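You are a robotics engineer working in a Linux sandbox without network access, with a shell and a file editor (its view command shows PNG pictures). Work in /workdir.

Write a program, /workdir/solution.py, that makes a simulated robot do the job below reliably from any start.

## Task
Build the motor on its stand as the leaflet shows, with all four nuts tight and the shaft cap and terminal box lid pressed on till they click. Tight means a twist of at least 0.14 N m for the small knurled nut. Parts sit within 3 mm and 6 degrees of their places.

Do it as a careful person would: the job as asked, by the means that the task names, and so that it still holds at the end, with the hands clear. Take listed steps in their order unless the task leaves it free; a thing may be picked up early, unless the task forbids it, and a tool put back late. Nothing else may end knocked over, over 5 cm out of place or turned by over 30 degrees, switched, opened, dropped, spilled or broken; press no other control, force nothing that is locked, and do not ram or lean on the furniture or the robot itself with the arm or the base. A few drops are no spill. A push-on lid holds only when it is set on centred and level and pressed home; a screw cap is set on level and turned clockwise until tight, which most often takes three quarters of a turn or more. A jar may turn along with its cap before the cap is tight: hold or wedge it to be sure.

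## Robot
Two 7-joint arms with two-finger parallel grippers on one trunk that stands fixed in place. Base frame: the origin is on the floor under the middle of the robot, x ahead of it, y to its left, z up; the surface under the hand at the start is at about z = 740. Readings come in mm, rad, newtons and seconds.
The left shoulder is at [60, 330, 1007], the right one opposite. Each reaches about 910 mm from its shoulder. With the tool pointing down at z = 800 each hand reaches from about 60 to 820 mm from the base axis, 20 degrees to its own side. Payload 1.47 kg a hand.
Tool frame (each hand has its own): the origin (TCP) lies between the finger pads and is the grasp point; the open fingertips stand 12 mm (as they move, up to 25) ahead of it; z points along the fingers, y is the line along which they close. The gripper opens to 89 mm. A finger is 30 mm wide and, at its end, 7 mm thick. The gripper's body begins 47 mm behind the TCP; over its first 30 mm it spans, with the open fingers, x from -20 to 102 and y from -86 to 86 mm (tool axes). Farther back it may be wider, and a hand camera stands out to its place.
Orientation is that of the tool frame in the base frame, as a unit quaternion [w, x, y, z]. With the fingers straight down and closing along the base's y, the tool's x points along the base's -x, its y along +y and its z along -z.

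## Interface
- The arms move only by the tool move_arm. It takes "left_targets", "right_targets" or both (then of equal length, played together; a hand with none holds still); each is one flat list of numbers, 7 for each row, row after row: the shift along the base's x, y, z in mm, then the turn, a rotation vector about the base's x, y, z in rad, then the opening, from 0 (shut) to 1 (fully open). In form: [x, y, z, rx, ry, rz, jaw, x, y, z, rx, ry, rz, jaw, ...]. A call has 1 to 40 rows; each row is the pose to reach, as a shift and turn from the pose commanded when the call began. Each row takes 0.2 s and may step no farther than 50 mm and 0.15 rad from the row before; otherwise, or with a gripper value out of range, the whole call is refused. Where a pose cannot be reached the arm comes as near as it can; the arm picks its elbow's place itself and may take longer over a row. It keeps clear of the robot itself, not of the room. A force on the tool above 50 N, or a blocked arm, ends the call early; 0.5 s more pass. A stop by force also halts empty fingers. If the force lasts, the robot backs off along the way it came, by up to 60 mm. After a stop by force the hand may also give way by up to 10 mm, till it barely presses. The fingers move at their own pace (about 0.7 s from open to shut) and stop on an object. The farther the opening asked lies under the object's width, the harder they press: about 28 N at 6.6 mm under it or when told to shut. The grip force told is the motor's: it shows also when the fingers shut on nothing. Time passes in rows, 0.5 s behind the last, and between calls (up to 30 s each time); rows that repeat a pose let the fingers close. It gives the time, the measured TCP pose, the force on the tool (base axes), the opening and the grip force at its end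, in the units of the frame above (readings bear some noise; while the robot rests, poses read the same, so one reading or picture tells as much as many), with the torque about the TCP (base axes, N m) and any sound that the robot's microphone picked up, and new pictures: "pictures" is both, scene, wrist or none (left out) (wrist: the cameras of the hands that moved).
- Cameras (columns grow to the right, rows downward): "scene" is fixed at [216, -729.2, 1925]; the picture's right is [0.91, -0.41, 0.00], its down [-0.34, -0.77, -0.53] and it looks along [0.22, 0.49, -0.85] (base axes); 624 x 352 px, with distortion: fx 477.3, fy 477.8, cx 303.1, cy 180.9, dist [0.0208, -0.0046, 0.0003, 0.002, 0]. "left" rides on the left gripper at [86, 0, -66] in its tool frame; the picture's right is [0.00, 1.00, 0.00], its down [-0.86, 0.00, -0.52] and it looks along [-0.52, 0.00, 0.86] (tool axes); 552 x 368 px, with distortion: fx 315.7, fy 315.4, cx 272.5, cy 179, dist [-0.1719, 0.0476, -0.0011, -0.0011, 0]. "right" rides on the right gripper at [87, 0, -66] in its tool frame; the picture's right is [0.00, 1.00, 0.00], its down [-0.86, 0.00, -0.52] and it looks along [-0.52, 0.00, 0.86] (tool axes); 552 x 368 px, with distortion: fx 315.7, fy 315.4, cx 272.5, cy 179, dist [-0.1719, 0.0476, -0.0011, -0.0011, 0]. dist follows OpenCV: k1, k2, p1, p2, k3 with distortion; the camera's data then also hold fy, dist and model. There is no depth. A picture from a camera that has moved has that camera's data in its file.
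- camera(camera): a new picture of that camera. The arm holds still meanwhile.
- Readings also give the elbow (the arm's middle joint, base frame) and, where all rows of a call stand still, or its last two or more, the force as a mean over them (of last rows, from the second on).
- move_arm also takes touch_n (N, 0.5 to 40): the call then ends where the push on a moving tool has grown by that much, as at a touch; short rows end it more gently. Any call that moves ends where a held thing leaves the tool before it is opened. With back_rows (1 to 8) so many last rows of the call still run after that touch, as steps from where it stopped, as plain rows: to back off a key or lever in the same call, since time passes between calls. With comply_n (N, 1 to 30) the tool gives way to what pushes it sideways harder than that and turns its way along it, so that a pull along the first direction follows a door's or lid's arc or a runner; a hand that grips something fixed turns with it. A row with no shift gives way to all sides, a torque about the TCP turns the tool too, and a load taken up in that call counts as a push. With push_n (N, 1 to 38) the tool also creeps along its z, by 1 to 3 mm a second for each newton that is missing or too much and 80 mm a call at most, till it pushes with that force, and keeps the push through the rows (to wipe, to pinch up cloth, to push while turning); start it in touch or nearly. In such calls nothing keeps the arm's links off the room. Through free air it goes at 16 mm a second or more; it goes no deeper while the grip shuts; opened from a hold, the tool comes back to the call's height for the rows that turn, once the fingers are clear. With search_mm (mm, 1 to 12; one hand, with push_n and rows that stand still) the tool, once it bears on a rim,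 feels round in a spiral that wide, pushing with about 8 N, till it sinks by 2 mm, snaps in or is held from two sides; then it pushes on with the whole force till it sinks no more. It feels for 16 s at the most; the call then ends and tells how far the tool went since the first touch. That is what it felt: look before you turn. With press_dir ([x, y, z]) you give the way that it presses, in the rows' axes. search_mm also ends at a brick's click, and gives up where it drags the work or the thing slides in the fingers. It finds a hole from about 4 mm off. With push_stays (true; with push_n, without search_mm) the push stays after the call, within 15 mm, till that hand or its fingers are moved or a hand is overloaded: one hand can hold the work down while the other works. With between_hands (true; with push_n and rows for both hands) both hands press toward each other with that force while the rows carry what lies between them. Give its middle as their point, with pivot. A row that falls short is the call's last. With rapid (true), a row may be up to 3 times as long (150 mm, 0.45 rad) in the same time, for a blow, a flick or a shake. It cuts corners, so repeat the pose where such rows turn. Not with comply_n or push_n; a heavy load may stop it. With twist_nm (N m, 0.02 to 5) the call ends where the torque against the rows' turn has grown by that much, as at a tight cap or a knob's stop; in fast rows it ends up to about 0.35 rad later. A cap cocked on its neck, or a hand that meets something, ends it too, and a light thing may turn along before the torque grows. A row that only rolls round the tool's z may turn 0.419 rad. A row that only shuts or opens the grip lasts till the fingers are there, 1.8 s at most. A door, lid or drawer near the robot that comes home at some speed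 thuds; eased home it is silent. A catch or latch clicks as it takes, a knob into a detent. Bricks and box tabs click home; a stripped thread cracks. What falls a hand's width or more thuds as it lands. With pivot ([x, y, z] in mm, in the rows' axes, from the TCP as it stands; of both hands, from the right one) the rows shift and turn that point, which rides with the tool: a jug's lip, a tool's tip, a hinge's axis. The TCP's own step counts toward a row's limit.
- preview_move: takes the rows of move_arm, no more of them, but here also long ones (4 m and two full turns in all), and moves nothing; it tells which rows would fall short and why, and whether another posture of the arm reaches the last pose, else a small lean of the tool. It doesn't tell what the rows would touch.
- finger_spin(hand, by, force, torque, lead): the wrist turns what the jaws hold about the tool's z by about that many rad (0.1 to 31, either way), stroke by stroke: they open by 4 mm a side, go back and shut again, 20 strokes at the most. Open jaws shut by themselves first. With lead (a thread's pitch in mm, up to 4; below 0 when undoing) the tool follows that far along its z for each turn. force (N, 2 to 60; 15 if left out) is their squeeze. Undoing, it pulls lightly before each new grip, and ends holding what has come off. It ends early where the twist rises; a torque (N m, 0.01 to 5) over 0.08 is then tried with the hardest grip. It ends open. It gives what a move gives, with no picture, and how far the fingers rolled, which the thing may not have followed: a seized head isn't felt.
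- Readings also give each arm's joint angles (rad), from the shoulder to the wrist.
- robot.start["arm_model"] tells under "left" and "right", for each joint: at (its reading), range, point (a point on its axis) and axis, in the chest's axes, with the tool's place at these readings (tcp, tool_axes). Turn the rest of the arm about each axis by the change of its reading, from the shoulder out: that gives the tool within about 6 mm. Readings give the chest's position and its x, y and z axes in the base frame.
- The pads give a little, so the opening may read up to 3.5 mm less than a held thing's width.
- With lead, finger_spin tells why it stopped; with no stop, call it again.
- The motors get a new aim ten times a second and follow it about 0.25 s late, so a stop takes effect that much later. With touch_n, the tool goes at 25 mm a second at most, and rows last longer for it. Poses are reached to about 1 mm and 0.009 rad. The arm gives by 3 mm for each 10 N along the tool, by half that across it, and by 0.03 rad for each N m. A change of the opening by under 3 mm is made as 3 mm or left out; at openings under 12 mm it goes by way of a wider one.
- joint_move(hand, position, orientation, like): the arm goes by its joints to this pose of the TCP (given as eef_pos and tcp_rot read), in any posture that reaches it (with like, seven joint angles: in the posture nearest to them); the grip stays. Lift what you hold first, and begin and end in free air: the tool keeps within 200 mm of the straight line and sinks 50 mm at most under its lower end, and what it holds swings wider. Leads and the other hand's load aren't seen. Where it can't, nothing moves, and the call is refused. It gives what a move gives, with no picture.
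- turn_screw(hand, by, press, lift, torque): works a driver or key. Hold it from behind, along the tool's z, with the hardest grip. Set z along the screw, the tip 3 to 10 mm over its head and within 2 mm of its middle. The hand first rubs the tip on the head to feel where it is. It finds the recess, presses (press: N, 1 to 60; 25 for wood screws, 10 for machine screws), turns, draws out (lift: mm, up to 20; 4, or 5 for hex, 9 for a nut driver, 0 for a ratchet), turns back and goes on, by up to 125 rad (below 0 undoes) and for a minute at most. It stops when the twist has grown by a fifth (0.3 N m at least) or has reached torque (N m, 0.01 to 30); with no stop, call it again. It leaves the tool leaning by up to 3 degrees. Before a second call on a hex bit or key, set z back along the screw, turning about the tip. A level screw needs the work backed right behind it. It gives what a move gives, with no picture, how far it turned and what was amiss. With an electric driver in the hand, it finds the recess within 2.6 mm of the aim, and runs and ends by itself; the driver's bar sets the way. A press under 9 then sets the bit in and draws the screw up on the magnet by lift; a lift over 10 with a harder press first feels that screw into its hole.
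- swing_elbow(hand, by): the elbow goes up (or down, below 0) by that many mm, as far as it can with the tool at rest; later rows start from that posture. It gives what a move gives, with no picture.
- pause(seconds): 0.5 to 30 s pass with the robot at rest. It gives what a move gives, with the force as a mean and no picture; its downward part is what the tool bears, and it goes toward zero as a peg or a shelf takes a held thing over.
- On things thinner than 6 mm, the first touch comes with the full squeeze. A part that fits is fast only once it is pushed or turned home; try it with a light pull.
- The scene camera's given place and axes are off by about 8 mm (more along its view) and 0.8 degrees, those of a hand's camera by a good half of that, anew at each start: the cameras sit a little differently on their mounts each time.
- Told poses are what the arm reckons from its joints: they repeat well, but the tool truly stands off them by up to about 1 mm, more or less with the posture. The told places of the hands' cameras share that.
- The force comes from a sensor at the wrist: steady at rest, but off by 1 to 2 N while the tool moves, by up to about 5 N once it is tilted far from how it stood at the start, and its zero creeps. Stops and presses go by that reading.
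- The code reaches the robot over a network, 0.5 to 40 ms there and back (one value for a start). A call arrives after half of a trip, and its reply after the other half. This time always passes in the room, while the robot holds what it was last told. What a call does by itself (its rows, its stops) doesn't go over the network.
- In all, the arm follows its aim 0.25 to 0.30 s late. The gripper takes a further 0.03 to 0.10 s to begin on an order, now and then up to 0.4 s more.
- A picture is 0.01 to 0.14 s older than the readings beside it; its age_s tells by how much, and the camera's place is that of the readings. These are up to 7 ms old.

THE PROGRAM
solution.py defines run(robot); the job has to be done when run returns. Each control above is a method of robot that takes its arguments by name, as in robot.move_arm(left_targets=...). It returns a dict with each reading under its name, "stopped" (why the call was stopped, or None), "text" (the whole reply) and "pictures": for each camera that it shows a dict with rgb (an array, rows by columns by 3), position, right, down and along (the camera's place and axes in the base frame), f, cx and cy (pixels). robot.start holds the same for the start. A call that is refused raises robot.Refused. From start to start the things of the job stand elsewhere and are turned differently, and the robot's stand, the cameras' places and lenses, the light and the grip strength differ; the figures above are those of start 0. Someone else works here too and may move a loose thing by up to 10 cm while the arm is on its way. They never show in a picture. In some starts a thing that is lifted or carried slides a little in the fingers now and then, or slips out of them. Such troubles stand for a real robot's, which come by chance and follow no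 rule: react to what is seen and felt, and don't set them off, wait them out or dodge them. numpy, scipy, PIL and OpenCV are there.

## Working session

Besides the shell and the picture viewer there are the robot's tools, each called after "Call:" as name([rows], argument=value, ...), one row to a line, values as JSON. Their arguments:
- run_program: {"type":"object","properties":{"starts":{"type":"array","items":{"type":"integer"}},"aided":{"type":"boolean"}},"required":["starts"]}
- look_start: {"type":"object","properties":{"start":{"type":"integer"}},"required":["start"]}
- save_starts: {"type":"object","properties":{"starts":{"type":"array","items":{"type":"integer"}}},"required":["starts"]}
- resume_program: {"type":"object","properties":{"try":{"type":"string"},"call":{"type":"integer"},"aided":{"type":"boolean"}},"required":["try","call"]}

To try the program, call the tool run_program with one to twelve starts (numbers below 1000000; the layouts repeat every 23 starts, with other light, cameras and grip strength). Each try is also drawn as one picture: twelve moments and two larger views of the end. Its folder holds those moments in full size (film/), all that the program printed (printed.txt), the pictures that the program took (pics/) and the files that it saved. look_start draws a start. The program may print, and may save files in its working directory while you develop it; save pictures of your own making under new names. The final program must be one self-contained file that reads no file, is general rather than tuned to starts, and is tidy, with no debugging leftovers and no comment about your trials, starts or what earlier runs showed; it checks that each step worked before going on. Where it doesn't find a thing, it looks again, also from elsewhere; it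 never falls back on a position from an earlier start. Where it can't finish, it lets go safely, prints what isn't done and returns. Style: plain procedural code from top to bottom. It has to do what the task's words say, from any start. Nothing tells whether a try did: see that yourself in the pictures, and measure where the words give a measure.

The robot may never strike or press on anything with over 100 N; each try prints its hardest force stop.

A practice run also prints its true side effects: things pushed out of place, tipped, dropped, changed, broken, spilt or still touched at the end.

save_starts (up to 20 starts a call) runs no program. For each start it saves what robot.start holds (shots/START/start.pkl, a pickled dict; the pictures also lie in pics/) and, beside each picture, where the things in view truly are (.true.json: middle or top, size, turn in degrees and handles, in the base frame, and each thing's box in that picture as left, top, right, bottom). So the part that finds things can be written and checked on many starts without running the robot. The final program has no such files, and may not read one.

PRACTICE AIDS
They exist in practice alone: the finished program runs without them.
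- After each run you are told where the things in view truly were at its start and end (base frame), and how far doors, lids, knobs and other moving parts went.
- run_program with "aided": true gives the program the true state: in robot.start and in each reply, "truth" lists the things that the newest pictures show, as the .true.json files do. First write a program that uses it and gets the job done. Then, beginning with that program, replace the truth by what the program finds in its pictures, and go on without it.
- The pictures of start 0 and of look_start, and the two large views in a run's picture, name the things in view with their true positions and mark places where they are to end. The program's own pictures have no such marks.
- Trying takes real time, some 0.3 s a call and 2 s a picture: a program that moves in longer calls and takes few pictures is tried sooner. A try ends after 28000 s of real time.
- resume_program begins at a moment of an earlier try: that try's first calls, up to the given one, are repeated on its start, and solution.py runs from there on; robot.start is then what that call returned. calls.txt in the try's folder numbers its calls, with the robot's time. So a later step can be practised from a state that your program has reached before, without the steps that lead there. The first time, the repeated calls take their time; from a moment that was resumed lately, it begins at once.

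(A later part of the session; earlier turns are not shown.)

```bash
cd /workdir; cat src/20_models.py src/30_motion.py; cat tmp/lg.py
```

```text
# ---------------------------------------------------------------- the things of the job

TABLE = 740.0
STUDS = [(32.1, 32.1), (-32.1, -32.1), (32.1, -32.1), (-32.1, 32.1)]
CUP_X, BOX_X = -69.25, 78.3

MODEL = {
    "stand": [box(-100, 100, -65, 65, 0, 11, "t"), box(-94.3, 104.2, -46.1, 46.1, 40.4, 48, "tb"),
              tube(15.15, 20, 48, 58, "ti"), tube(36.5, 41.05, 48, 64.1, "ti"),
              tube(15.25, 18.35, 48, 71.4, x=CUP_X), box(56, 100.6, -22.3, 22.3, 48, 76.2),
              box(57.8, 98.8, -20.5, 20.5, 76.1, 76.2, "t")]
             + [tube(0, 8, 48, 64.1, "t", x, y) for x, y in STUDS]
             + [tube(0, 2.7, 64.1, 117, "s", x, y) for x, y in STUDS],
    "washer": [tube(9.5, 14.4, 0, 2, "ti")],
    "washer rest": [box(-30, 30, -24, 24, -18, -10, "t"), box(-6.8, 6.8, -20, 20, -10, 0, "t")],
    "bearing": [tube(4.95, 15, 0, 8.9, "ti"), tube(7.7, 12.6, 8.89, 8.9, "ti")],
    "stator": [tube(22.5, 41.2, 12.3, 32.2, "tbs"), tube(23.8, 34.9, 32.2, 40, "ti"), tube(25, 33.5, 40, 43, ""),
               tube(25, 34, 0, 12.3, "")] + [tube(3.5, 9.05, 12.3, 32.2, "tbis", x, y) for x, y in STUDS],
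    "rotor": [tube(0, 5, 0, 39.8, ""), tube(0, 20.3, 39.8, 64.7, "tbs"), tube(0, 18.9, 64.7, 67.7, "t"),
              tube(0, 7, 67.7, 80, "ts"), tube(0, 4.8, 80, 113, "s"), tube(0, 4, 113, 145, "s"),
              tube(0, 2.8, 145, 146, "t")],
    "rotor holder": [tube(0, 56, -9, 41, "")],
    "spacer": [tube(5.55, 8.4, 0, 8, "tis")],
    "shield": [tube(0, 40.9, 0, 25, "tbs"), tube(5.5, 19.25, 25, 35.3)]
              + [tube(3.45, 9, 0, 24.8, "tbis", x, y) for x, y in STUDS],
    "nut": [tube(3, 10.3, 10.3, 21), tube(3, 5.35, 0, 10.3, "")],
    "seal": [tube(5, 10.35, 0, 8)],
    "fan": [tube(0, 39.5, 0, 3, "t"), tube(4, 10.9, 3, 24.2, "tis")],
    "cap": [tube(4, 9, 0, 13.3, "tbs"), tube(0, 7.4, 13.3, 15, "t")],
    "lid": [box(-22.6, 22.6, -22.6, 22.6, 6, 15.5), box(-20, 20, -20, 20, 0, 6, "")],
    "capacitor": [tube(0, 15.1, 0, 55.2, "tbs"), tube(0, 15.1, 36.2, 46, "tb"), tube(0, 7, 55.2, 63, "")],
}

# What a part lies on at first, if not on the table, and how high its foot is there.
SUPPORT = {"washer": ("washer rest", 18.0), "rotor": ("rotor holder", 9.0)}
SQUARE = ("stator", "shield", "lid")

# radius, height: its size. width, tips: the fingers' gap on it and their tips' height over its foot.
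# squeeze: how far the fingers close under that gap. pitch: the most that the hand may slant when setting it in.
# waist: where on its axis it is gripped when it has fallen over. tilts: the ways in which it comes to rest.
Part = namedtuple("Part", "radius height width tips squeeze pitch waist tilts", defaults=[(0,)])
PARTS = {
    "stator": Part(50, 43, 82.0, 15.0, 15, 0, 22.0),
    "shield": Part(50, 35, 38.5, 27.0, 15, 0, 35.0),
    "rotor": Part(45, 146, 8.0, 115.0, 15, 60, 121.0, (0, 90)),
    "fan": Part(40, 24, 21.8, 17.0, 15, 0, 24.0),
    "washer": Part(30, 2, 28.8, -3.0, 15, 10, 1.0),
    "lid": Part(28, 16, 45.2, 7.5, 15, 10, 11.0),
    "bearing": Part(15, 9, 30.0, 4.0, 15, 0, 5.0),
    "capacitor": Part(15, 63, 30.2, 42.0, 15, 10, 32.0, (0, 90)),
    "nut": Part(10, 21, 20.6, 12.0, 15, 0, 15.6, (0, 90, 180)),
    "cap": Part(9, 15, 18.0, 3.0, 15, 0, 7.0, (0, 90, 180)),
    "seal": Part(10, 8, 20.7, 1.5, 4, 0, 4.0, (0, 90)),
    "spacer": Part(8, 8, 16.8, 1.2, 15, 0, 4.0, (0, 90)),
}
ROTOR_CAGE = PARTS["rotor"]._replace(width=40.6, waist=54.0)

# The leaflet's steps. x, y, seat: where the part's foot ends, in the stand's frame. hover: the foot's
# height for lining up. caught: its height once it is surely in. push: in N. yaws: of the hand against the stand.
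Step = namedtuple("Step", "kind x y seat hover caught push yaws")
QUARTERS, ANY = range(0, 360, 90), range(0, 360, 15)
STEPS = [
    Step("washer", 0, 0, 48, 71, 65, 4, QUARTERS),
    Step("bearing", 0, 0, 50, 70, 57.2, 5, QUARTERS),
    Step("stator", 0, 0, 52, 126, 58, 8, (0, 180)),
    Step("rotor", 0, 0, 17, 103, 45, 5, ANY),
    Step("spacer", 0, 0, 97, 174, 106, 5, ANY),
    Step("bearing", 0, 0, 105, 174, 113, 6, ANY),
    Step("shield", 0, 0, 84, 172, 92, 10, QUARTERS),
    *[Step("nut", x, y, 107.5, 127, 116.3, 4, ()) for x, y in STUDS],
    Step("seal", 0, 0, 119.3, 174, 126, 8, ANY),
    Step("fan", 0, 0, 130, 174, 145, 10, ANY),
    Step("cap", 0, 0, 154.5, 174, 161, 8, ANY),
    Step("lid", BOX_X, 0, 70, 88, 74.5, 8, (180,)),
    Step("capacitor", CUP_X, 0, 48, 83, 62, 8, (-15, 0, 15)),
]
FASTENED = ("nut", "cap", "lid")


# ---------------------------------------------------------------- moving the hands

FULL_GAP = 88.8
REACH = 636.0
OVERHEAD = 215.0
STROKE = 296.0
SIDE = {"left": 1, "right": -1}
PARKED = {name: (400.0, 420.0 * side, 1060.0) for name, side in SIDE.items()}
CAMERA_PLACE = np.array([86.45, 0.0, -66.3])
CAMERA_AXES = Rotation.from_matrix([[0, -0.856, -0.517], [1, 0, 0], [0, -0.517, 0.856]]).as_matrix()

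state = {}
hands = {}


class Trouble(Exception):
    """A step didn't work out."""


def tip_reach(gap):
    """How far the fingertips stand ahead of the TCP: they swing on 55 mm links."""
    return np.sqrt(55.0 ** 2 - (gap / 2 - 9.0) ** 2) - 30.0


def shoulder(name):
    return np.array([60.0, 330.0 * SIDE[name], 1007.0])


def bearing(name, place):
    return heading(place - shoulder(name))


def wrist_yaw(name, place, yaw):
    """The same heading, counted so that the arm's last joint stays in its range."""
    middle = bearing(name, place) + 184 * SIDE[name]
    return middle + wrap(yaw - middle)


def stretch(name, place, yaw, pitch):
    """How far from the shoulder this pose puts the wrist."""
    along = tool_axes(yaw, pitch)[:, 2]
    way = place - 247 * along - shoulder(name)
    return np.linalg.norm(way - 76 * unit(way - (way @ along) * along))


def strain(name, place, yaw, pitch):
    """0 for a pose that the arm takes with ease; grows as it is too far, too far across, or too much turned."""
    turned = abs(yaw - bearing(name, place) - 184 * SIDE[name])
    return (max(0, stretch(name, place, yaw, pitch) - REACH) + max(0, -SIDE[name] * place[1] - 240)
            + max(0, turned - 162) / 3)


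def within_reach(name, place, yaw, pitch):
    """The place, drawn in toward the shoulder as far as the arm's reach asks."""
    inward = unit((shoulder(name) - place) * (1, 1, 0))
    for _ in range(3):
        place = place + inward * max(0, stretch(name, place, yaw, pitch) - REACH - 4)
    return place


def read(reply):
    """Takes over a reply's readings. The told aim is kept unless the hand has left it."""
    state["fast"] |= "snap" in reply["text"] or "click" in reply["text"]
    for name, hand in hands.items():
        if name + "_eef_pos" not in reply:
            continue
        w, x, y, z = reply[name + "_tcp_rot"]
        hand["R"] = Rotation.from_quat([x, y, z, w]).as_matrix()
        hand["told"] = np.array(reply[name + "_eef_pos"], float)
        hand["p"] = hand["told"] + hand["offset"]
        hand["gap"] = reply[name + "_finger_gap"]
        hand["force"] = np.array(reply[name + "_force"], float)
        hand["joints"] = np.array(reply[name + "_joint angles"], float)
        if np.linalg.norm(turn_vector(hand["R"] @ hand["aim"].T)) > 0.014:
            hand["aim"] = hand["R"]
            rough = bearing(name, hand["p"]) + SIDE[name] * (180 + np.degrees(hand["joints"][6]))
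            hand["yaw"] = rough + wrap(heading(-hand["R"][:, 0]) - rough)
            hand["pitch"] = np.degrees(np.arcsin(-hand["R"][2, 0]))
    return reply


def call(control, **arguments):
    robot = state["robot"]
    try:
        return read(getattr(robot, control)(**arguments))
    except robot.Refused as refusal:
        read(robot.pause(seconds=0.5))
        raise Trouble("a move was refused: %s" % refusal)


def move(name, way=(), gap=None, step=40.0, rest=0, **options):
    """Moves through the poses (place, yaw, pitch) of way; rest rows stand still at the end."""
    hand = hands[name]
    if gap is not None:
        hand["jaw"] = float(np.clip(gap / FULL_GAP, 0, 1))
    poses, last = [], np.r_[hand["p"], hand["yaw"], hand["pitch"]]
    for place, yaw, pitch in way:
        goal = np.r_[hand["p"] + np.round(place - hand["p"]), yaw, pitch]
        count = max(np.linalg.norm((goal - last)[:3]) / step, np.linalg.norm((goal - last)[3:]) / 7.5, 1)
        poses += list(np.linspace(last, goal, int(np.ceil(count)) + 1)[1:])
        last = goal
    poses += [last] * (rest if way else max(rest, 1))
    origin = hand["p"]
    while poses:
        count = max(1, sum(abs(pose[3] - hand["yaw"]) + abs(pose[4] - hand["pitch"]) < 170 for pose in poses[:40]))
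        batch, poses = poses[:count], poses[count:]
        rows, aim = [], hand["aim"]
        for pose in batch:
            swing = turn_vector(tool_axes(*pose[3:]) @ aim.T) * bool(way)
            aim = turn(unit(swing) * min(np.linalg.norm(swing), 0.145)) @ aim
            rows.append(np.r_[pose[:3] - origin, turn_vector(aim @ hand["aim"].T), hand["jaw"]])
        origin = batch[-1][:3]
        hand.update(yaw=batch[-1][3], pitch=batch[-1][4], aim=aim)
        reply = call("move_arm", **{name + "_targets": np.concatenate(rows).tolist()}, **options)
        if reply["stopped"] or np.linalg.norm(hand["p"] - origin) > 25:
            break
    return reply


def shift(name, by, **options):
    hand = hands[name]
    return move(name, [(hand["p"] + by, hand["yaw"], hand["pitch"])], **options)


def roll(name, angle, before=None, after=None, **options):
    """Turns the hand about its own axis, with the fingers set to a gap before and after."""
    hand = hands[name]
    rows = []
    if before is not None:
        hand["jaw"] = before / FULL_GAP
        rows.append([0.0] * 6 + [hand["jaw"]])
    for part in np.linspace(0, angle, int(np.ceil(abs(angle) / 23.5)) + 1)[1:]:
        rows.append([0.0] * 3 + turn_vector(rz(part)).tolist() + [hand["jaw"]])
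    if after is not None:
        hand["jaw"] = after / FULL_GAP
        rows.append(rows[-1][:6] + [hand["jaw"]])
    hand.update(yaw=hand["yaw"] + angle, aim=rz(angle) @ hand["aim"])
    return call("move_arm", **{name + "_targets": sum(rows, [])}, **options)


def held_pose(name):
    hand = hands[name]
    return compose((hand["p"], hand["R"]), hand["held"])


def check_hold(name, reply):
    """Notices a part that has left the fingers."""
    hand = hands[name]
    if hand["held"] and ("left the" in (reply["stopped"] or "") or reply[name + "_gripper_force"] < 1.5
                         or hand["gap"] < PARTS[hand["kind"]].width - 5):
        release(name)
        raise Trouble("the %s slipped out of the fingers" % hand["kind"])


def release(name):
    """Notes where the held part has left the hand."""
    state["released"] = name, held_pose(name)[0]
    hands[name]["held"] = None


def route(name, place, yaw, pitch, pace):
    """Poses on the way to a pose, over all that stands between: high for an empty hand, low for a full one."""
    hand = hands[name]
    start = np.array([hand["yaw"] - bearing(name, hand["p"]), hand["pitch"]])
    swing = (yaw - bearing(name, place), pitch) - start
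    if apart(hand["p"], place) < 16 and np.linalg.norm(swing) < 12:
        return []
    places, risk = carrying_way(name, place) if hand["held"] else (np.linspace(hand["p"], place, 200), np.ones(200))
    turned = np.r_[0, np.cumsum(risk[1:] ** -2)] / np.sum(risk[1:] ** -2)
    rows = np.maximum(apart(places[1:], places[:-1]) / pace, np.diff(turned) * np.linalg.norm(swing) / 6.5)
    rows = np.r_[0, np.cumsum(rows)]
    poses = resample(np.c_[places, start + turned[:, None] * swing], rows, int(rows[-1]) + 2)
    poses[:, 3] += [bearing(name, pose[:3]) for pose in poses]
    if hand["held"]:
        heights = ndimage.maximum_filter1d(carrying_heights(name, poses), 3)
        poses[:, 2] = np.minimum(np.maximum.accumulate(heights), np.maximum.accumulate(heights[::-1])[::-1])
    else:
        poses[:, 2] = np.maximum(poses[:, 2], TABLE + OVERHEAD)
    return [(within_reach(name, pose[:3], *pose[3:]), *pose[3:]) for pose in poses]


def travel(name, place, yaw, pitch, gap=None, within=8.0):
    pace = 25.0 if hands[name]["held"] else 44.0
    reply = move(name, route(name, place, yaw, pitch, pace) + [(place, yaw, pitch)], gap, step=pace + 3, rest=1)
    check_hold(name, reply)
    if np.linalg.norm(hands[name]["p"] - place) + abs(hands[name]["yaw"] - yaw) > within:
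        raise Trouble("the %s hand didn't get to where it was sent" % name)


def settle(name, place, yaw, pitch):
    """Corrects the hand's pose until it is as near as the arm's steps allow, or something is in the way."""
    hand = hands[name]
    force = hand["force"]
    for _ in range(4):
        check_hold(name, move(name, [(place, yaw, pitch)], step=20, rest=1))
        if abs(place - hand["p"])[:2].max() < 0.55 or np.linalg.norm(hand["force"] - force) > 5:
            break


def rise(name, by):
    hand = hands[name]
    place = within_reach(name, hand["p"] + (0, 0, by), hand["yaw"], hand["pitch"])
    check_hold(name, move(name, [(place, hand["yaw"], hand["pitch"])], step=15, rest=1))


def unwind(name):
    """Brings an arm, with its hand high up, to its side and back to its easy posture."""
    x, y, z, w = Rotation.from_matrix(tool_axes(50.0 * SIDE[name], 0)).as_quat()
    with suppress(Trouble):
        call("joint_move", hand=name, position=list(PARKED[name]), orientation=[w, x, y, z],
             like=[0.25, -0.3, 0, 2.1, 0, 1.3, -2.5])


def park(name):
    hand, place = hands[name], np.array(PARKED[name])
    if np.linalg.norm(hand["p"] - place) > 15:
        turned = np.clip(hand["yaw"] - bearing(name, hand["p"]), -320, 320)
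        travel(name, place, bearing(name, place) + turned, 0, within=np.inf)


def make_room(name):
    """Parks the other hand, and unwinds an arm whose joints have crept toward their ends."""
    for other, hand in hands.items():
        wound = abs(hand["joints"][[0, 2, 4]]).max() > (2.5 if hand["held"] else 1.9)
        if wound and hand["held"]:
            rise(other, PARKED[other][2] - hand["p"][2])
        if other != name or wound:
            park(other)
        if wound:
            unwind(other)


import sys,re,glob
run,start,a,b=sys.argv[1],sys.argv[2],int(sys.argv[3]),int(sys.argv[4])
flt=sys.argv[5] if len(sys.argv)>5 else None
for l in open(glob.glob(f'/workdir/runs/{run}_start{start}')[0]+'/log.txt'):
    m=re.match(r'\[(\d+) t\d+ w\d+\]',l)
    if not m:
        print(l.rstrip()[:200]);continue
    if not a<=int(m.group(1))<=b: continue
    if flt and not re.search(flt,l): continue
    l=m.group(1)+l[m.end():].rstrip()
    l=re.sub(r' T \[.*?\] j1,7 \[.*?\]','',l); l=re.sub(r'\s+',' ',l).replace('[ ','[').replace(' ]',']')
    l=l.replace('the force on the tool changed by as much as was asked','TOUCH').replace('moved(tool)','mv').replace('intool col','col').replace('<do_step','')
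    l=re.sub(r'; the commanded pose now li.*','',l);l=re.sub(r'stopped in row (\d+) \(\w+ hand\):',r'@\1',l)
    if 'add_parts' in l: l=l.split()[0]+' add_parts MISSING'+l.split('MISSING')[1]
    print(l[:210])
```

```bash
cd /workdir; for s in 417 420; do echo "#### $s"; grep -n "INJECT\|TROUBLE\|=== STEP\|plan_grasp\|PLAN" runs/041_start$s/log.txt | cut -c1-190 | sed -n 1,60p; done
```

```text
#### 417
63:[77 t175 w337] === STEP 0 washer
64:[77 t175 w337] ** plan_grasp washer [467.6 285.6 758. ] -> left 16 0 True
95:[93 t200 w375] === STEP 1 bearing
96:[93 t200 w376] ** plan_grasp bearing [499.6 140.9 740. ] -> left 15 0 True
133:[115 t230 w418] === STEP 2 stator
134:[115 t230 w419] ** plan_grasp stator [607.2 268.6 740. ] -> left 31 0 True
165:[132 t260 w458] === STEP 3 rotor
166:[132 t260 w459] ** plan_grasp rotor [784.2 437.3 749. ] -> left 195 -10 True
177:[140 t275 w476] INJECT TROUBLE drop rotor h71 s170
179:[141 t276 w478] !! set_in TROUBLE the rotor slipped out of the fingers
203:[169 t353 w632] ** plan_grasp rotor [717.9 329.1 760.3] -> left 257 0 False
218:[184 t396 w694] !! grasp TROUBLE the fingers didn't get hold of the rotor
222:[186 t409 w704] ** plan_grasp rotor [717.8 329.  760.3] -> left 257 0 False
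258:[229 t535 w910] !! grasp TROUBLE the fingers didn't get hold of the rotor
262:[231 t549 w923] ** plan_grasp rotor [712.7 418.  760.3] -> left 271 0 False
276:[245 t580 w973] !! grasp TROUBLE the fingers didn't get hold of the rotor
280:[247 t594 w986] ** plan_grasp rotor [712.2 418.1 760.3] -> left 271 0 False
294:[261 t623 w1032] !! grasp TROUBLE the fingers didn't get hold of the rotor
298:[263 t637 w1044] ** plan_grasp rotor [711.9 418.  760.3] -> left 91 30 True
318:[282 t682 w1112] !! grasp TROUBLE the fingers didn't get hold of the rotor
322:[284 t695 w1123] ** plan_grasp rotor [702.4 417.8 760.3] -> left 93 30 True
345:[306 t742 w1192] !! grasp TROUBLE the fingers didn't get hold of the rotor
349:[308 t754 w1203] ** plan_grasp rotor [696.2 417.4 760.3] -> left 275 -60 True
369:[327 t794 w1266] !! grasp TROUBLE the fingers didn't get hold of the rotor
#### 420
24:[35 t66 w224] === STEP 0 washer
25:[35 t66 w225] ** plan_grasp washer [418.  206.4 758. ] -> right -16 0 True
41:[48 t116 w267] INJECT TROUBLE drop washer h135 s0
43:[49 t117 w269] !! set_in TROUBLE the washer slipped out of the fingers
64:[64 t153 w316] ** plan_grasp washer [424.7  80.4 749.2] -> left 181 -40.0 True
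83:[83 t195 w358] !! grasp TROUBLE the fingers didn't get hold of the washer
87:[85 t202 w365] ** plan_grasp washer [424.8  80.6 749.4] -> right 2 30.0 True
119:[102 t228 w402] === STEP 1 bearing
120:[102 t228 w403] ** plan_grasp bearing [518.9 225.1 740. ] -> left 225 0 True
157:[124 t260 w447] === STEP 2 stator
158:[124 t260 w447] ** plan_grasp stator [484.7 476.8 740. ] -> left 192 0 True
189:[141 t291 w491] === STEP 3 rotor
190:[141 t291 w491] ** plan_grasp rotor [609.2 372.6 749. ] -> left 120 0 True
202:[150 t308 w513] INJECT TROUBLE drop rotor h70 s188
204:[151 t309 w514] !! set_in TROUBLE the rotor slipped out of the fingers
230:[181 t396 w680] ** plan_grasp rotor [670.4 116.6 760.3] -> left 109 0 False
246:[197 t437 w731] !! grasp TROUBLE the fingers didn't get hold of the rotor
250:[199 t450 w741] ** plan_grasp rotor [670.8 116.4 760.3] -> left 289 0 False
264:[213 t483 w799] !! grasp TROUBLE the fingers didn't get hold of the rotor
268:[215 t498 w811] ** plan_grasp rotor [671.4 116.6 760.3] -> left 289 0 False
282:[229 t531 w862] !! grasp TROUBLE the fingers didn't get hold of the rotor
286:[231 t544 w875] ** plan_grasp rotor [671.6 116.5 760.3] -> right -251 30 True
308:[252 t603 w967] !! grasp TROUBLE the fingers didn't get hold of the rotor
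312:[254 t616 w980] ** plan_grasp rotor [679.6 120.  760.3] -> right -251 30 True
339:[280 t687 w1079] !! grasp TROUBLE the fingers didn't get hold of the rotor
343:[282 t699 w1092] ** plan_grasp rotor [678.2 120.1 760.3] -> right -71 -60 True
366:[304 t750 w1165] !! grasp TROUBLE the fingers didn't get hold of the rotor
370:[306 t764 w1177] ** plan_grasp rotor [678.9 119.1 760.3] -> right -72 -60 True
393:[328 t812 w1249] !! grasp TROUBLE the fingers didn't get hold of the rotor
```

```bash
cd /workdir; python3 tmp/lg.py 041 417 165 300; ls runs/041_start417; ls runs/041_start417/dbg | tr '\n' ' '
```

```text
166 L travel<travel 2 p [849.8 155.5 889.5] tip 137.4 yaw 147/-30 gap 88.9 0N F [-0.8 -1.9 -1.]
168 L travel<travel 12 p [843.4 129.8 889.8] tip 137.7 yaw 187/-30 gap 88.9 0N F [-0.6 -0.9 -1.4]
169 EXAMINE rotor spot [880.4 133.9 740.] q 0.30 10s top 0 mid [904.3 106.8 813.] mv [30.2 9.6 17.3] z 0.0 lean 0.0 yaw 0.0 at [904.3 106.8] TRUE-est [-201.3 152.2] z -2 tilt 90 yaw -13.0
169 ** look_near
169 ** follow_up
169 ** plan_grasp rotor [717.9 329.1 760.3] -> left 257 0 False
170 L travel<travel 17 p [706.7 276.8 833.7] tip 72.8 yaw 257/0 gap 59.7 0N F [-0.9 0.5 -0.4]
170 ** approach
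171 L grasp<bring 1 p [706.8 276.6 833.6] tip 71.1 yaw 257/0 gap 50.7 0N F [-0.8 0.3 -0.1]
172 L settle<grasp 2 p [706.3 276.8 814.4] tip 51.9 yaw 257/0 gap 50.7 0N F [-0.8 0.2 -0.5]
173 L grasp<bring 1 p [706.7 277. 780.1] tip 17.6 yaw 257/0 gap 50.7 0N F [-0.9 -0.1 -0.4]
174 L grasp<bring 1 p [706.7 276.4 779.2] tip 16.7 yaw 257/0 gap 50.7 0N F [-1.1 0.2 -0.5]
175 L close_on<grasp 2 p [706.6 276.5 779.1] tip 15.5 yaw 257/0 gap 42.9 27N F [-1.2 0.2 -0.4]
176 L grasp<bring 2 p [706.7 276.4 779.1] tip 16.5 yaw 257/0 gap 50.3 0N F [-1. 0.1 -0.4]
177 L rise<grasp 5 p [706.3 276.6 829.2] tip 66.6 yaw 257/0 gap 50.3 0N F [-0.7 -0.1 -0.3]
178 L travel<travel 28 p [696. 258.6 955.5] tip 203.4 yaw 98/-7 gap 88.9 0N F [-0.9 -0.3 -0.1]
179 L travel<travel 13 p [691.2 251.6 892.3] tip 140.2 yaw 34/-10 gap 88.9 0N F [-1.2 0.1 0.]
181 L travel<travel 21 p [711.9 249.6 894.1] tip 142.0 yaw 134/-10 gap 88.9 0N F [-1.3 -0.3 -0.4]
183 L travel<travel 21 p [709.3 268.6 894.1] tip 142.0 yaw 234/-10 gap 88.9 0N F [-0.8 0.1 -0.2]
184 EXAMINE rotor spot [701.9 257.8 740.] q 0.37 11s top -103 mid [701.9 257.8 760.3] mv [-48.4 50.2 -29.6] z 20.3 lean 90.0 yaw -102.6 at [717.8 329.] TRUE-est [0.1 1.2] z -3 tilt 90 yaw -13.0
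184 !! grasp TROUBLE the fingers didn't get hold of the rotor
185 L open_fingers<free_hands 2 p [709.4 268.6 894.4] tip 142.3 yaw 234/-10 gap 88.9 0N F [-0.9 0. -0.2]
186 L rise<free_hands 5 p [709.7 268.8 944.4] tip 192.3 yaw 234/-10 gap 88.9 0N F [-0.6 0.3 -0.8]
186 ** free_hands
186 ** plan_grasp rotor [717.8 329. 760.3] -> left 257 0 False
187 L travel<travel 9 p [705.8 277.3 832.9] tip 72.1 yaw 257/0 gap 60.1 0N F [-0.8 0.4 -0.2]
187 ** approach
188 L grasp<bring 1 p [705.8 276.9 832.8] tip 70.3 yaw 257/0 gap 50.7 0N F [-0.8 0.1 0.]
189 L settle<grasp 2 p [705.9 277.1 814.3] tip 51.8 yaw 257/0 gap 50.7 0N F [-1.1 0. -0.5]
190 L grasp<bring 1 p [705.4 277.1 778.1] tip 15.6 yaw 257/0 gap 50.7 0N F [-1.1 0.3 -0.2]
191 L close_on<grasp 2 p [705.4 277.2 778.1] tip 13.2 yaw 257/0 gap 26.1 0N F [-0.8 0.1 0.]
192 L grasp<bring 2 p [705.4 277.2 778.1] tip 15.6 yaw 257/0 gap 50.7 0N F [-1. 0.2 0.]
193 L rise<grasp 5 p [705.9 276.9 828.] tip 65.5 yaw 257/0 gap 50.7 0N F [-0.9 0.1 -0.2]
194 L travel<travel 28 p [695.7 258.8 954.5] tip 202.4 yaw 98/-7 gap 88.9 0N F [-1.1 -0.7 -0.3]
195 L travel<travel 13 p [690.4 252. 893.2] tip 141.1 yaw 34/-10 gap 88.9 0N F [-1.2 0.1 0.]
197 L travel<travel 21 p [711.7 248.9 894.] tip 141.9 yaw 134/-10 gap 88.9 0N F [-0.8 -0.6 -0.5]
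199 L travel<travel 21 p [709.1 268.7 893.9] tip 141.8 yaw 234/-10 gap 88.9 0N F [-0.4 0. -0.8]
200 EXAMINE rotor spot [701.9 257.8 740.] q 0.18 10s top 2 mid [716.6 315.4 753.3] mv [21.2 77.5 -26.3] z 29.5 lean 102.8 yaw -132.4 at [645.4 313.3] TRUE-est [-2.6 31.6] z -8 tilt 90 yaw -180.0
201 L travel<travel 28 p [659.6 230.4 994.5] tip 242.4 yaw 66/-10 gap 88.9 0N F [-1.2 -0.3 -0.4]
202 L travel<travel 7 p [649.9 223.4 1014.5] tip 262.4 yaw 34/-10 gap 88.9 0N F [-1.1 0.2 -0.1]
204 L travel<travel 23 p [740.1 247.6 1017.9] tip 265.8 yaw 164/-15 gap 88.9 0N F [-0.7 -0.8 -0.7]
205 add_parts MISSING ['rotor']
205 ** stray_spots rotor [[np.float64(712.0), np.float64(366.0), np.float64(740.0)], [np.float64(878.0), np.float64(292.0), np.float64(740.0)], [np.float64(878.0), np.float64(102.0), np.float64(740.0)], [np.flo
206 L travel<travel 24 p [702.6 357.8 893.8] tip 141.7 yaw 43/-10 gap 88.9 0N F [-1.1 -0.1 -0.6]
208 L travel<travel 21 p [722.2 358.9 893.9] tip 141.8 yaw 143/-10 gap 88.9 0N F [-0.6 -0.5 -0.8]
210 L travel<travel 21 p [718.4 377.5 893.5] tip 141.4 yaw 243/-10 gap 88.9 0N F [-0.4 0.5 -0.8]
211 EXAMINE rotor spot [711.9 365.8 740.] q 0.34 12s top -89 mid [713.4 345. 760.3] mv [-32.1 37.6 -26.4] z 20.3 lean 90.0 yaw -89.5 at [712.7 418.] TRUE-est [0.6 2.] z -8 tilt 90 yaw -180.0
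212 L travel<travel 18 p [855.9 301.7 891.6] tip 139.5 yaw 157/-25 gap 88.9 0N F [-0.4 -1.4 -1.1]
214 L travel<travel 2 p [855.4 302.4 891.6] tip 139.5 yaw 157/-25 gap 88.9 0N F [-0.8 -1.4 -1.2]
216 L travel<travel 12 p [853.4 285.5 891.6] tip 139.5 yaw 197/-25 gap 88.9 0N F [-0.5 -0.8 -1.6]
217 EXAMINE rotor spot [877.9 291.8 740.] q 0.25 11s top 0 mid [894.2 279.9 813.] mv [17.8 4.7 8.2] z 0.0 lean 0.0 yaw -0.0 at [894.2 279.9] TRUE-est [-180.2 67.1] z -8 tilt 90 yaw -180.0
218 L travel<travel 19 p [847.6 125. 890.3] tip 138.2 yaw 144/-30 gap 88.9 0N F [-0.8 -1.9 -1.1]
220 L travel<travel 2 p [848.4 123.7 889.3] tip 137.2 yaw 144/-30 gap 88.9 0N F [-1. -2. -1.1]
222 L travel<travel 12 p [842. 99.6 889.7] tip 137.6 yaw 184/-30 gap 88.9 0N F [-0.1 -1.2 -1.]
223 EXAMINE rotor spot [877.9 101.8 740.] q 0.32 11s top 94 mid [912.1 56.2 760.3] mv [97.2 73.8 32.9] z 20.3 lean 90.0 yaw 93.8 at [917. -16.7] TRUE-est [-198.1 290.8] z -8 tilt 90 yaw -180.0
224 L travel<travel 10 p [856.5 227.8 890.6] tip 138.5 yaw 162/-25 gap 88.9 0N F [-0.7 -1.3 -0.9]
226 L travel<travel 2 p [856.1 228.7 893.4] tip 141.3 yaw 162/-25 gap 88.9 0N F [-0.6 -1.4 -0.8]
228 L travel<travel 9 p [855.5 219.3 891.6] tip 139.5 yaw 182/-25 gap 88.9 0N F [-0.5 -1.1 -1.3]
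229 EXAMINE rotor spot [879.9 219.8 740.] q 0.35 11s top -81 mid [930.1 219.1 760.3] mv [23.1 -80.1 -11.5] z 20.3 lean 90.0 yaw -81.4 at [919.3 291.3] TRUE-est [-216.1 127.9] z -8 tilt 90 yaw -180.0
229 ** look_near
229 !! grasp TROUBLE the fingers didn't get hold of the rotor
230 L open_fingers<free_hands 2 p [855.5 219.5 891.8] tip 139.7 yaw 182/-25 gap 88.9 0N F [-0.2 -1.2 -1.2]
231 L rise<free_hands 5 p [851.7 220.8 942.] tip 189.9 yaw 182/-25 gap 88.9 0N F [-0.1 -1.4 -1.4]
231 ** free_hands
231 ** plan_grasp rotor [712.7 418. 760.3] -> left 271 0 False
232 L travel<travel 18 p [713.1 364.5 832.7] tip 71.9 yaw 271/0 gap 60.1 0N F [-0.6 -0.3 -0.5]
232 ** approach
233 L grasp<bring 1 p [713.2 364.4 832.8] tip 70.3 yaw 271/0 gap 50.7 0N F [-0.7 -0.2 -0.4]
234 L settle<grasp 2 p [713.5 364.9 814.7] tip 52.2 yaw 271/0 gap 50.7 0N F [-0.6 0. -0.3]
235 L grasp<bring 1 p [713.7 365.2 779.7] tip 17.2 yaw 271/0 gap 50.7 0N F [-0.8 -0.1 -0.2]
236 L close_on<grasp 2 p [713.6 365.2 779.6] tip 16.0 yaw 271/0 gap 42.9 27N F [-1.3 -0.1 -0.3]
237 L grasp<bring 2 p [713.6 365.2 779.6] tip 17.0 yaw 271/0 gap 50.3 0N F [-0.9 0. -0.4]
238 L rise<grasp 5 p [713.4 364.8 829.4] tip 66.8 yaw 271/0 gap 50.3 0N F [-0.8 -0.1 -0.3]
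239 L travel<travel 27 p [707.5 346.1 955.] tip 202.8 yaw 113/-7 gap 88.5 0N F [-0.6 -0.2 0.1]
240 L travel<travel 14 p [704.5 336.8 893.1] tip 140.9 yaw 41/-10 gap 88.5 0N F [-1.1 -0.4 -0.4]
242 L travel<travel 21 p [723.6 338.1 894.2] tip 142.0 yaw 141/-10 gap 88.5 0N F [-0.6 -0.5 -0.4]
244 L travel<travel 21 p [719.7 357. 892.4] tip 140.2 yaw 241/-10 gap 88.5 0N F [-0.5 -0.1 -0.6]
245 EXAMINE rotor spot [713.4 345. 740.] q 0.34 11s top -89 mid [713. 345.1 760.3] mv [-43.1 55.5 -28.5] z 20.3 lean 90.0 yaw -89.4 at [712.2 418.1] TRUE-est [1. 1.9] z -8 tilt 90 yaw -180.0
245 !! grasp TROUBLE the fingers didn't get hold of the rotor
246 L open_fingers<free_hands 2 p [719.8 356.7 892.9] tip 140.7 yaw 241/-10 gap 88.5 0N F [-0.7 -0.3 -0.5]
247 L rise<free_hands 5 p [719.5 356.8 943.3] tip 191.1 yaw 241/-10 gap 88.5 0N F [-0.5 0. -0.5]
247 ** free_hands
247 ** plan_grasp rotor [712.2 418.1 760.3] -> left 271 0 False
248 L travel<travel 10 p [712.8 364.8 832.3] tip 71.6 yaw 271/0 gap 60.5 0N F [-0.9 0. -0.4]
248 ** approach
249 L grasp<bring 1 p [712.8 364.7 832.4] tip 69.8 yaw 271/0 gap 50.3 0N F [-0.7 -0.1 -0.5]
250 L settle<grasp 2 p [712.7 364.3 815.] tip 52.4 yaw 271/0 gap 50.3 0N F [-0.8 0. -0.4]
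251 L grasp<bring 1 p [712.7 365.2 778.6] tip 16.0 yaw 271/0 gap 50.3 0N F [-0.7 -0.1 -0.2]
252 L close_on<grasp 2 p [713. 365.2 779.1] tip 15.5 yaw 271/0 gap 42.9 28N F [0.1 -0.3 0.3]
253 L grasp<bring 2 p [712.1 364.6 779.4] tip 16.8 yaw 271/0 gap 50.3 0N F [-0.5 -0.3 -0.3]
254 L rise<grasp 5 p [712.9 364.7 828.9] tip 66.3 yaw 271/0 gap 50.3 0N F [-0.7 0. -0.4]
255 L travel<travel 27 p [706.7 345.5 955.] tip 202.9 yaw 113/-7 gap 88.9 0N F [-1.2 -0.3 -0.4]
256 L travel<travel 14 p [703.5 337. 893.1] tip 141.0 yaw 41/-10 gap 88.9 0N F [-1. -0.1 0.]
258 L travel<travel 21 p [723.6 336.6 894.7] tip 142.6 yaw 141/-10 gap 88.9 0N F [-0.6 -0.7 -0.1]
260 L travel<travel 21 p [719.2 357.7 893.4] tip 141.3 yaw 241/-10 gap 88.9 0N F [-0.5 -0.1 -0.5]
261 EXAMINE rotor spot [713. 345.1 740.] q 0.35 11s top -89 mid [713. 345.1 760.3] mv [-43.2 55.3 -28.5] z 20.3 lean 90.0 yaw -89.1 at [711.9 418.] TRUE-est [1. 1.9] z -8 tilt 90 yaw -179.0
261 !! grasp TROUBLE the fingers didn't get hold of the rotor
262 L open_fingers<free_hands 2 p [719.4 357.6 894.1] tip 142.0 yaw 241/-10 gap 88.9 0N F [-0.4 -0.2 -0.4]
263 L rise<free_hands 5 p [719.7 358.2 944.1] tip 192.0 yaw 241/-10 gap 88.9 0N F [-0.8 -0.2 -0.5]
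263 ** free_hands
263 ** plan_grasp rotor [711.9 418. 760.3] -> left 91 30 True
264 L travel<travel 22 p [699.4 298.6 954.3] tip 193.5 yaw 110/25 gap 60.1 0N F [-1.2 0.9 -1.]
265 L travel<travel 7 p [713.2 289.7 837.6] tip 76.8 yaw 91/30 gap 60.1 0N F [-0.5 0.3 -1.1]
265 ** approach
266 L grasp<bring 1 p [713.4 289.5 838.1] tip 73.1 yaw 91/30 gap 17.6 0N F [-0.4 0.4 -1.1]
267 L settle<grasp 2 p [714.7 287.4 830.6] tip 65.6 yaw 91/30 gap 17.6 0N F [-0.6 0.4 -0.9]
268 L grasp<bring 2 p [714.9 288.3 803.4] tip 38.4 yaw 91/30 gap 17.6 0N F [-0.2 0.7 -0.9] @2 TOUCH
269 L grasp<bring 2 p [714.4 288.4 803.6] tip 38.6 yaw 91/30 gap 17.6 0N F [-0.5 2.4 0.4]
270 L rise<grasp 5 p [714.2 288.3 853.] tip 88.0 yaw 91/30 gap 17.6 0N F [-0.4 0.3 -1.]
271 L travel<travel 28 p [712.4 366.3 823.8] tip 59.5 yaw 225/0 gap 0.0 22N F [-0.6 -0.1 -0.3]
272 L draw_clear<grasp 1 p [714.1 366.1 807.] tip 42.7 yaw 225/0 gap 0.0 23N F [-0.7 -0.3 -0.5] @1 TOUCH
273 L draw_clear<grasp 1 p [714.4 366.2 807.] tip 42.7 yaw 225/0 gap 0.0 23N F [-1.3 -0.3 2.7]
274 L draw_clear<grasp 8 p [693.5 346.2 809.1] tip 44.8 yaw 225/0 gap 0.0 22N F [-2. 1.2 6.3]
275 L rise<draw_clear 5 p [693. 345.3 855.4] tip 91.1 yaw 225/0 gap 0.0 23N F [-0.9 -0.2 -0.4]
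275 ** draw_clear
276 L travel<travel 28 p [701.9 338.2 954.4] tip 202.3 yaw 67/-9 gap 88.9 0N F [-1.1 -0.4 -0.3]
277 L travel<travel 7 p [704.1 337.5 893.] tip 140.9 yaw 41/-10 gap 88.9 0N F [-1.1 -0.3 -0.4]
279 L travel<travel 21 p [722.9 337.3 894.] tip 141.9 yaw 141/-10 gap 88.9 0N F [-0.8 -0.7 -0.9]
281 L travel<travel 21 p [718.8 356.9 893.2] tip 141.1 yaw 241/-10 gap 88.9 0N F [-0.5 0.1 -0.5]
282 EXAMINE rotor spot [713. 345.1 740.] q 0.33 10s top -87 mid [706.6 345. 760.3] mv [-36. 61.6 -27.] z 20.3 lean 90.0 yaw -86.7 at [702.4 417.8] TRUE-est [0.4 1.] z -9 tilt 90 yaw -177.0
282 !! grasp TROUBLE the fingers didn't get hold of the rotor
283 L open_fingers<free_hands 2 p [718.8 356.9 893.3] tip 141.2 yaw 241/-10 gap 88.9 0N F [-0.5 0. -0.7]
284 L rise<free_hands 5 p [718.5 357.6 942.8] tip 190.7 yaw 241/-10 gap 88.9 0N F [-0.4 0. -1.1]
284 ** free_hands
284 ** plan_grasp rotor [702.4 417.8 760.3] -> left 93 30 True
285 L travel<travel 21 p [694.9 299.4 955.4] tip 194.6 yaw 113/25 gap 60.1 0N F [-0.7 0.4 -0.5]
286 L travel<travel 7 p [710.9 289.8 837.4] tip 76.6 yaw 93/30 gap 60.1 0N F [-0.4 0.5 -1.2]
286 ** approach
287 L grasp<bring 1 p [711. 289.7 837.8] tip 72.8 yaw 93/30 gap 17.9 0N F [-0.4 0.4 -0.8]
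288 L settle<grasp 2 p [709.7 287.5 830.] tip 65.0 yaw 93/30 gap 17.9 0N F [-0.3 0.2 -1.1]
289 L settle<grasp 2 p [711.1 287.3 830.3] tip 65.3 yaw 93/30 gap 17.9 0N F [-0.5 0.5 -0.8]
290 L settle<grasp 2 p [710.2 286.7 830.2] tip 65.2 yaw 93/30 gap 17.9 0N F [-0.3 0.5 -1.1]
291 L settle<grasp 2 p [709.6 287.8 830.2] tip 65.2 yaw 93/30 gap 17.9 0N F [-0.5 0.7 -1.3]
292 L grasp<bring 2 p [711.3 288.8 802.3] tip 37.3 yaw 93/29 gap 17.9 0N F [-0.5 1.3 -1.3] @2 TOUCH
293 L grasp<bring 2 p [711. 288.8 802.5] tip 37.5 yaw 93/29 gap 17.9 0N F [-0.2 3.2 0.2]
294 L rise<grasp 5 p [710.8 288.5 852.4] tip 87.4 yaw 93/29 gap 17.9 0N F [-0.6 0.5 -1.1]
295 L travel<travel 27 p [705.5 366.5 824.] tip 59.7 yaw 225/0 gap 0.0 22N F [-0.7 -0.1 -0.4]
296 L draw_clear<grasp 1 p [705.6 365.8 807.1] tip 42.8 yaw 225/0 gap 0.0 23N F [-1.1 -0.2 0.4] @1 TOUCH
297 L draw_clear<grasp 1 p [706. 365.8 807.1] tip 42.8 yaw 225/0 gap 0.0 22N F [-1.4 -0.2 2.8]
298 L draw_clear<grasp 8 p [685.2 345.2 808.7] tip 44.4 yaw 225/0 gap 0.0 22N F [-2.6 1.1 9.4]
299 L rise<draw_clear 5 p [684.3 344.8 855.1] tip 90.8 yaw 225/0 gap 0.0 22N F [-0.7 -0.2 -0.5]
299 ** draw_clear
300 L travel<travel 28 p [695.7 337.8 955.2] tip 203.1 yaw 67/-8 gap 88.9 0N F [-0.9 -0.4 -0.1]
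calls.txt
ck_174.9.pkl
ck_200.2.pkl
ck_230.0.pkl
ck_260.2.pkl
dbg
film
film.png
log.txt
pics
printed.txt
solution.py
0004.pkl 0006.pkl 0008.pkl 0010.pkl 0012.pkl 0014.pkl 0016.pkl 0018.pkl 0020.pkl 0023.pkl 0025.pkl 0027.pkl 0029.pkl 0031.pkl 0033.pkl 0035.pkl 0037.pkl 0040.pkl 0042.pkl 0044.pkl 0046.pkl 0048.pkl 0051.pkl 0053.pkl 0055.pkl 0057.pkl 0059.pkl 0061.pkl 0068.pkl 0070.pkl 0077.pkl 0079.pkl 0079_identify_washer_1.jpg 0086.pkl 0086_measure_hold_washer_2.jpg 0086_measure_hold_washer_3.jpg 0093.pkl 0093_find_in_place_washer_4.jpg 0093_find_in_place_washer_5.jpg 0095.pkl 0095_identify_bearing_6.jpg 0103.pkl 0103_measure_hold_bearing_7.jpg 0103_measure_hold_bearing_8.jpg 0108.pkl 0115.pkl 0115_find_in_place_bearing_10.jpg 0115_find_in_place_bearing_9.jpg 0117.pkl 0117_identify_stator_11.jpg 0127.pkl 0127_measure_hold_stator_12.jpg 0127_measure_hold_stator_13.jpg 0132.pkl 0132_find_in_place_stator_14.jpg 0132_find_in_place_stator_15.jpg 0134.pkl 0134_identify_rotor_16.jpg 0143.pkl 0145.pkl 0147.pkl 0149.pkl 0151.pkl 0151_examine_rotor.jpg 0153.pkl 0155.pkl 0157.pkl 0157_examine_rotor.jpg 0159.pkl 0161.pkl 0163.pkl 0163_examine_rotor.jpg 0165.pkl 0167.pkl 0169.pkl 0169_examine_rotor.jpg 0180.pkl 0182.pkl 0184.pkl 0184_examine_rotor.jpg 0196.pkl 0198.pkl 0200.pkl 0200_examine_rotor.jpg 0203.pkl 0205.pkl 0207.pkl 0209.pkl 0211.pkl 0211_examine_rotor.jpg 0213.pkl 0215.pkl 0217.pkl 0217_examine_rotor.jpg 0219.pkl 0221.pkl 0223.pkl 0223_examine_rotor.jpg 0225.pkl 0227.pkl 0229.pkl 0229_examine_rotor.jpg 0241.pkl 0243.pkl 0245.pkl 0245_examine_rotor.jpg 0257.pkl 0259.pkl 0261.pkl 0261_examine_rotor.jpg 0278.pkl 0280.pkl 0282.pkl 0282_examine_rotor.jpg 0302.pkl 0304.pkl 0306.pkl 0306_examine_rotor.jpg 0323.pkl 0325.pkl 0327.pkl 0327_examine_rotor.jpg 
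```

```bash
cd /workdir; for s in 413 414 415 416 417 418 419 420 421 422 423 427; do echo "#### $s"; python3 tmp/lg.py 041 $s 0 2000 'close_on.*gap (2[3-9]|3[1-9]|4[0-9])\.' | grep -v "pitch" | awk '{print $1,$5,$6,$7,$8,$9,$10,$11,$12,$13,$14,$15}' | grep -E "tip (1[0-9]|2[0-9]|[5-9][0-9])\.[0-9] yaw -?[0-9]+/-?0 gap (4[0-9]|2[3-7])" | head -8; done
```

```text
#### 413
#### 414
138 p [602.4 159.5 782.8] tip 19.2 yaw 237/0 gap 42.9 24N
#### 415
#### 416
#### 417
175 p [706.6 276.5 779.1] tip 15.5 yaw 257/0 gap 42.9 27N
191 p [705.4 277.2 778.1] tip 13.2 yaw 257/0 gap 26.1 0N
236 p [713.6 365.2 779.6] tip 16.0 yaw 271/0 gap 42.9 27N
252 p [713. 365.2 779.1] tip 15.5 yaw 271/0 gap 42.9 28N
#### 418
#### 419
114 p [487.9 167.5 779.5] tip 15.9 yaw 220/0 gap 42.8 27N
#### 420
189 p [686.6 64.7 778.8] tip 15.2 yaw 109/0 gap 42.9 25N
204 p [687.7 64.8 779.5] tip 15.9 yaw 289/0 gap 42.9 25N
220 p [687.9 64.5 778.6] tip 15.0 yaw 289/0 gap 42.9 25N
#### 421
#### 422
#### 423
#### 427
```

```bash
cd /workdir; for s in 413 414 415 416 423 427; do echo "#### $s"; sed -n '/STEP 3/,/STEP 4/p' runs/041_start$s/log.txt | grep "INJECT\|TROUBLE\|plan_grasp" | cut -c1-130 | sed 's/ t[0-9]* w[0-9]*//' | head -30; done
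```

```text
#### 413
[102] ** plan_grasp rotor [657.7 162.9 749. ] -> left 285 0 True
[112] INJECT TROUBLE drop rotor h70 s110
[113] !! set_in TROUBLE the rotor slipped out of the fingers
[149] ** plan_grasp rotor [437.3  21.1 760.3] -> right -271 30 True
[224] !! set_in TROUBLE the rotor doesn't go in
[251] !! set_down TROUBLE the rotor can't be put down
[251] !! free_hands TROUBLE the rotor can't be put down
[279] !! set_down TROUBLE the rotor can't be put down
[279] !! free_hands TROUBLE the rotor can't be put down
[308] !! set_down TROUBLE the rotor can't be put down
[308] !! free_hands TROUBLE the rotor can't be put down
[335] !! set_down TROUBLE the rotor can't be put down
[335] !! free_hands TROUBLE the rotor can't be put down
[363] !! set_down TROUBLE the rotor can't be put down
[363] !! free_hands TROUBLE the rotor can't be put down
[388] !! set_down TROUBLE the rotor can't be put down
[388] !! free_hands TROUBLE the rotor can't be put down
[416] !! set_down TROUBLE the rotor can't be put down
[416] !! free_hands TROUBLE the rotor can't be put down
[424] ** plan_grasp rotor [657.4 161.6 749. ] -> left 225 0 True
#### 414
[111] ** plan_grasp rotor [627.3 298.8 749. ] -> left 120 0 True
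[119] INJECT TROUBLE drop rotor h70 s192
[120] !! set_in TROUBLE the rotor slipped out of the fingers
[130] ** plan_grasp rotor [631.6 202.4 745.7] -> left 237 0.0 False
[147] !! grasp TROUBLE the fingers didn't get hold of the rotor
[149] ** plan_grasp rotor [630.7 203.1 745.6] -> left 237 -20.0 True
[165] !! grasp TROUBLE the fingers didn't get hold of the rotor
[167] ** plan_grasp rotor [631.1 202.9 745.6] -> left 217 -40.0 True
[184] !! grasp TROUBLE the fingers didn't get hold of the rotor
[186] ** plan_grasp rotor [633.4 209.9 747.1] -> left 239 -20.0 True
#### 415
[127] ** plan_grasp rotor [611.9 339.8 749. ] -> left 30 0 True
[139] INJECT TROUBLE drop rotor h110 s71
[140] !! set_in TROUBLE the rotor slipped out of the fingers
[171] ** plan_grasp rotor [608.3 165.3 743.2] -> right -76 -30.0 True
[189] !! grasp TROUBLE the fingers didn't get hold of the rotor
[191] ** plan_grasp rotor [609.8 168.8 744.5] -> right -259 30.0 True
[207] !! grasp TROUBLE the fingers didn't get hold of the rotor
[209] ** plan_grasp rotor [610.7 174.7 747.9] -> left 279 0.0 True
[223] !! grasp TROUBLE the fingers didn't get hold of the rotor
[225] ** plan_grasp rotor [609.5 169.3 744.6] -> right -79 -50.0 True
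[249] !! grasp TROUBLE the fingers didn't get hold of the rotor
[251] ** plan_grasp rotor [604.5 175.8 744.6] -> right -254 30.0 True
[271] !! grasp TROUBLE the fingers didn't get hold of the rotor
[273] ** plan_grasp rotor [604.5 176.9 743.8] -> right -255 10.0 True
[293] !! grasp TROUBLE the fingers didn't get hold of the rotor
[295] ** plan_grasp rotor [603.7 177.6 744.4] -> right -75 -30.0 True
[323] !! grasp TROUBLE the fingers didn't get hold of the rotor
#### 416
[130] ** plan_grasp rotor [606.8 185.9 749. ] -> left 105 0 True
[139] INJECT TROUBLE drop rotor h130 s73
[140] !! set_in TROUBLE the rotor slipped out of the fingers
[150] ** plan_grasp rotor [759.3  90.4 761.5] -> left 299 30 True
[230] !! set_in TROUBLE the rotor doesn't go in
[235] ** plan_grasp rotor [606.7 186.4 749. ] -> left 255 0 True
[248] ** plan_grasp rotor [616.3 253.5 760.3] -> left 264 30 True
[333] !! set_in TROUBLE the rotor doesn't go in
[356] !! set_down TROUBLE the rotor can't be put down
[356] !! free_hands TROUBLE the rotor can't be put down
[386] !! set_down TROUBLE the rotor can't be put down
[386] !! free_hands TROUBLE the rotor can't be put down
[415] !! set_down TROUBLE the rotor can't be put down
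[415] !! free_hands TROUBLE the rotor can't be put down
[444] !! set_down TROUBLE the rotor can't be put down
[444] !! free_hands TROUBLE the rotor can't be put down
[474] !! set_down TROUBLE the rotor can't be put down
[474] !! free_hands TROUBLE the rotor can't be put down
[499] !! set_down TROUBLE the rotor can't be put down
[499] !! free_hands TROUBLE the rotor can't be put down
[532] !! set_down TROUBLE the rotor can't be put down
[532] !! free_hands TROUBLE the rotor can't be put down
[559] !! set_down TROUBLE the rotor can't be put down
[559] !! free_hands TROUBLE the rotor can't be put down
[588] !! set_down TROUBLE the rotor can't be put down
[588] !! free_hands TROUBLE the rotor can't be put down
[623] !! set_down TROUBLE the rotor can't be put down
[623] !! free_hands TROUBLE the rotor can't be put down
[648] !! set_down TROUBLE the rotor can't be put down
[648] !! free_hands TROUBLE the rotor can't be put down
#### 423
[98] ** plan_grasp rotor [520.2 219.9 749. ] -> left 75 0 True
[108] INJECT TROUBLE drop rotor h109 s74
[109] !! set_in TROUBLE the rotor slipped out of the fingers
[208] ** plan_grasp rotor [ 556.1 -116.4  761.9] -> right -303 0 False
[222] !! grasp TROUBLE the fingers didn't get hold of the rotor
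[224] ** plan_grasp rotor [650.8 -39.5 762. ] -> left 165 -20.0 False
[252] !! grasp TROUBLE the fingers didn't get hold of the rotor
[254] ** plan_grasp rotor [511.   35.1 762.4] -> right -267 30 True
[331] !! set_in TROUBLE the rotor doesn't go in
[365] !! set_down TROUBLE the rotor can't be put down
[365] !! free_hands TROUBLE the rotor can't be put down
[394] !! set_down TROUBLE the rotor can't be put down
[394] !! free_hands TROUBLE the rotor can't be put down
[423] !! set_down TROUBLE the rotor can't be put down
[423] !! free_hands TROUBLE the rotor can't be put down
[454] !! set_down TROUBLE the rotor can't be put down
[454] !! free_hands TROUBLE the rotor can't be put down
[455] !! set_down TROUBLE the right hand didn't get to where it was sent
[455] !! free_hands TROUBLE the right hand didn't get to where it was sent
[456] !! set_down TROUBLE the right hand didn't get to where it was sent
[456] !! free_hands TROUBLE the right hand didn't get to where it was sent
[457] !! set_down TROUBLE the right hand didn't get to where it was sent
[457] !! free_hands TROUBLE the right hand didn't get to where it was sent
[458] !! set_down TROUBLE the right hand didn't get to where it was sent
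[458] !! free_hands TROUBLE the right hand didn't get to where it was sent
[459] !! set_down TROUBLE the right hand didn't get to where it was sent
[459] !! free_hands TROUBLE the right hand didn't get to where it was sent
[460] !! set_down TROUBLE the right hand didn't get to where it was sent
[460] !! free_hands TROUBLE the right hand didn't get to where it was sent
[461] !! set_down TROUBLE the right hand didn't get to where it was sent
#### 427
[401] ** plan_grasp rotor [632.2 210.1 749. ] -> left 285 0 True
[409] INJECT TROUBLE drop rotor h70 s143
[410] !! set_in TROUBLE the rotor slipped out of the fingers
[421] ** plan_grasp rotor [662.3 130.5 760.3] -> right -261 30 True
[497] !! set_in TROUBLE the rotor doesn't go in
[515] ** plan_grasp rotor [631.6 209.2 749. ] -> left 225 0 True
```

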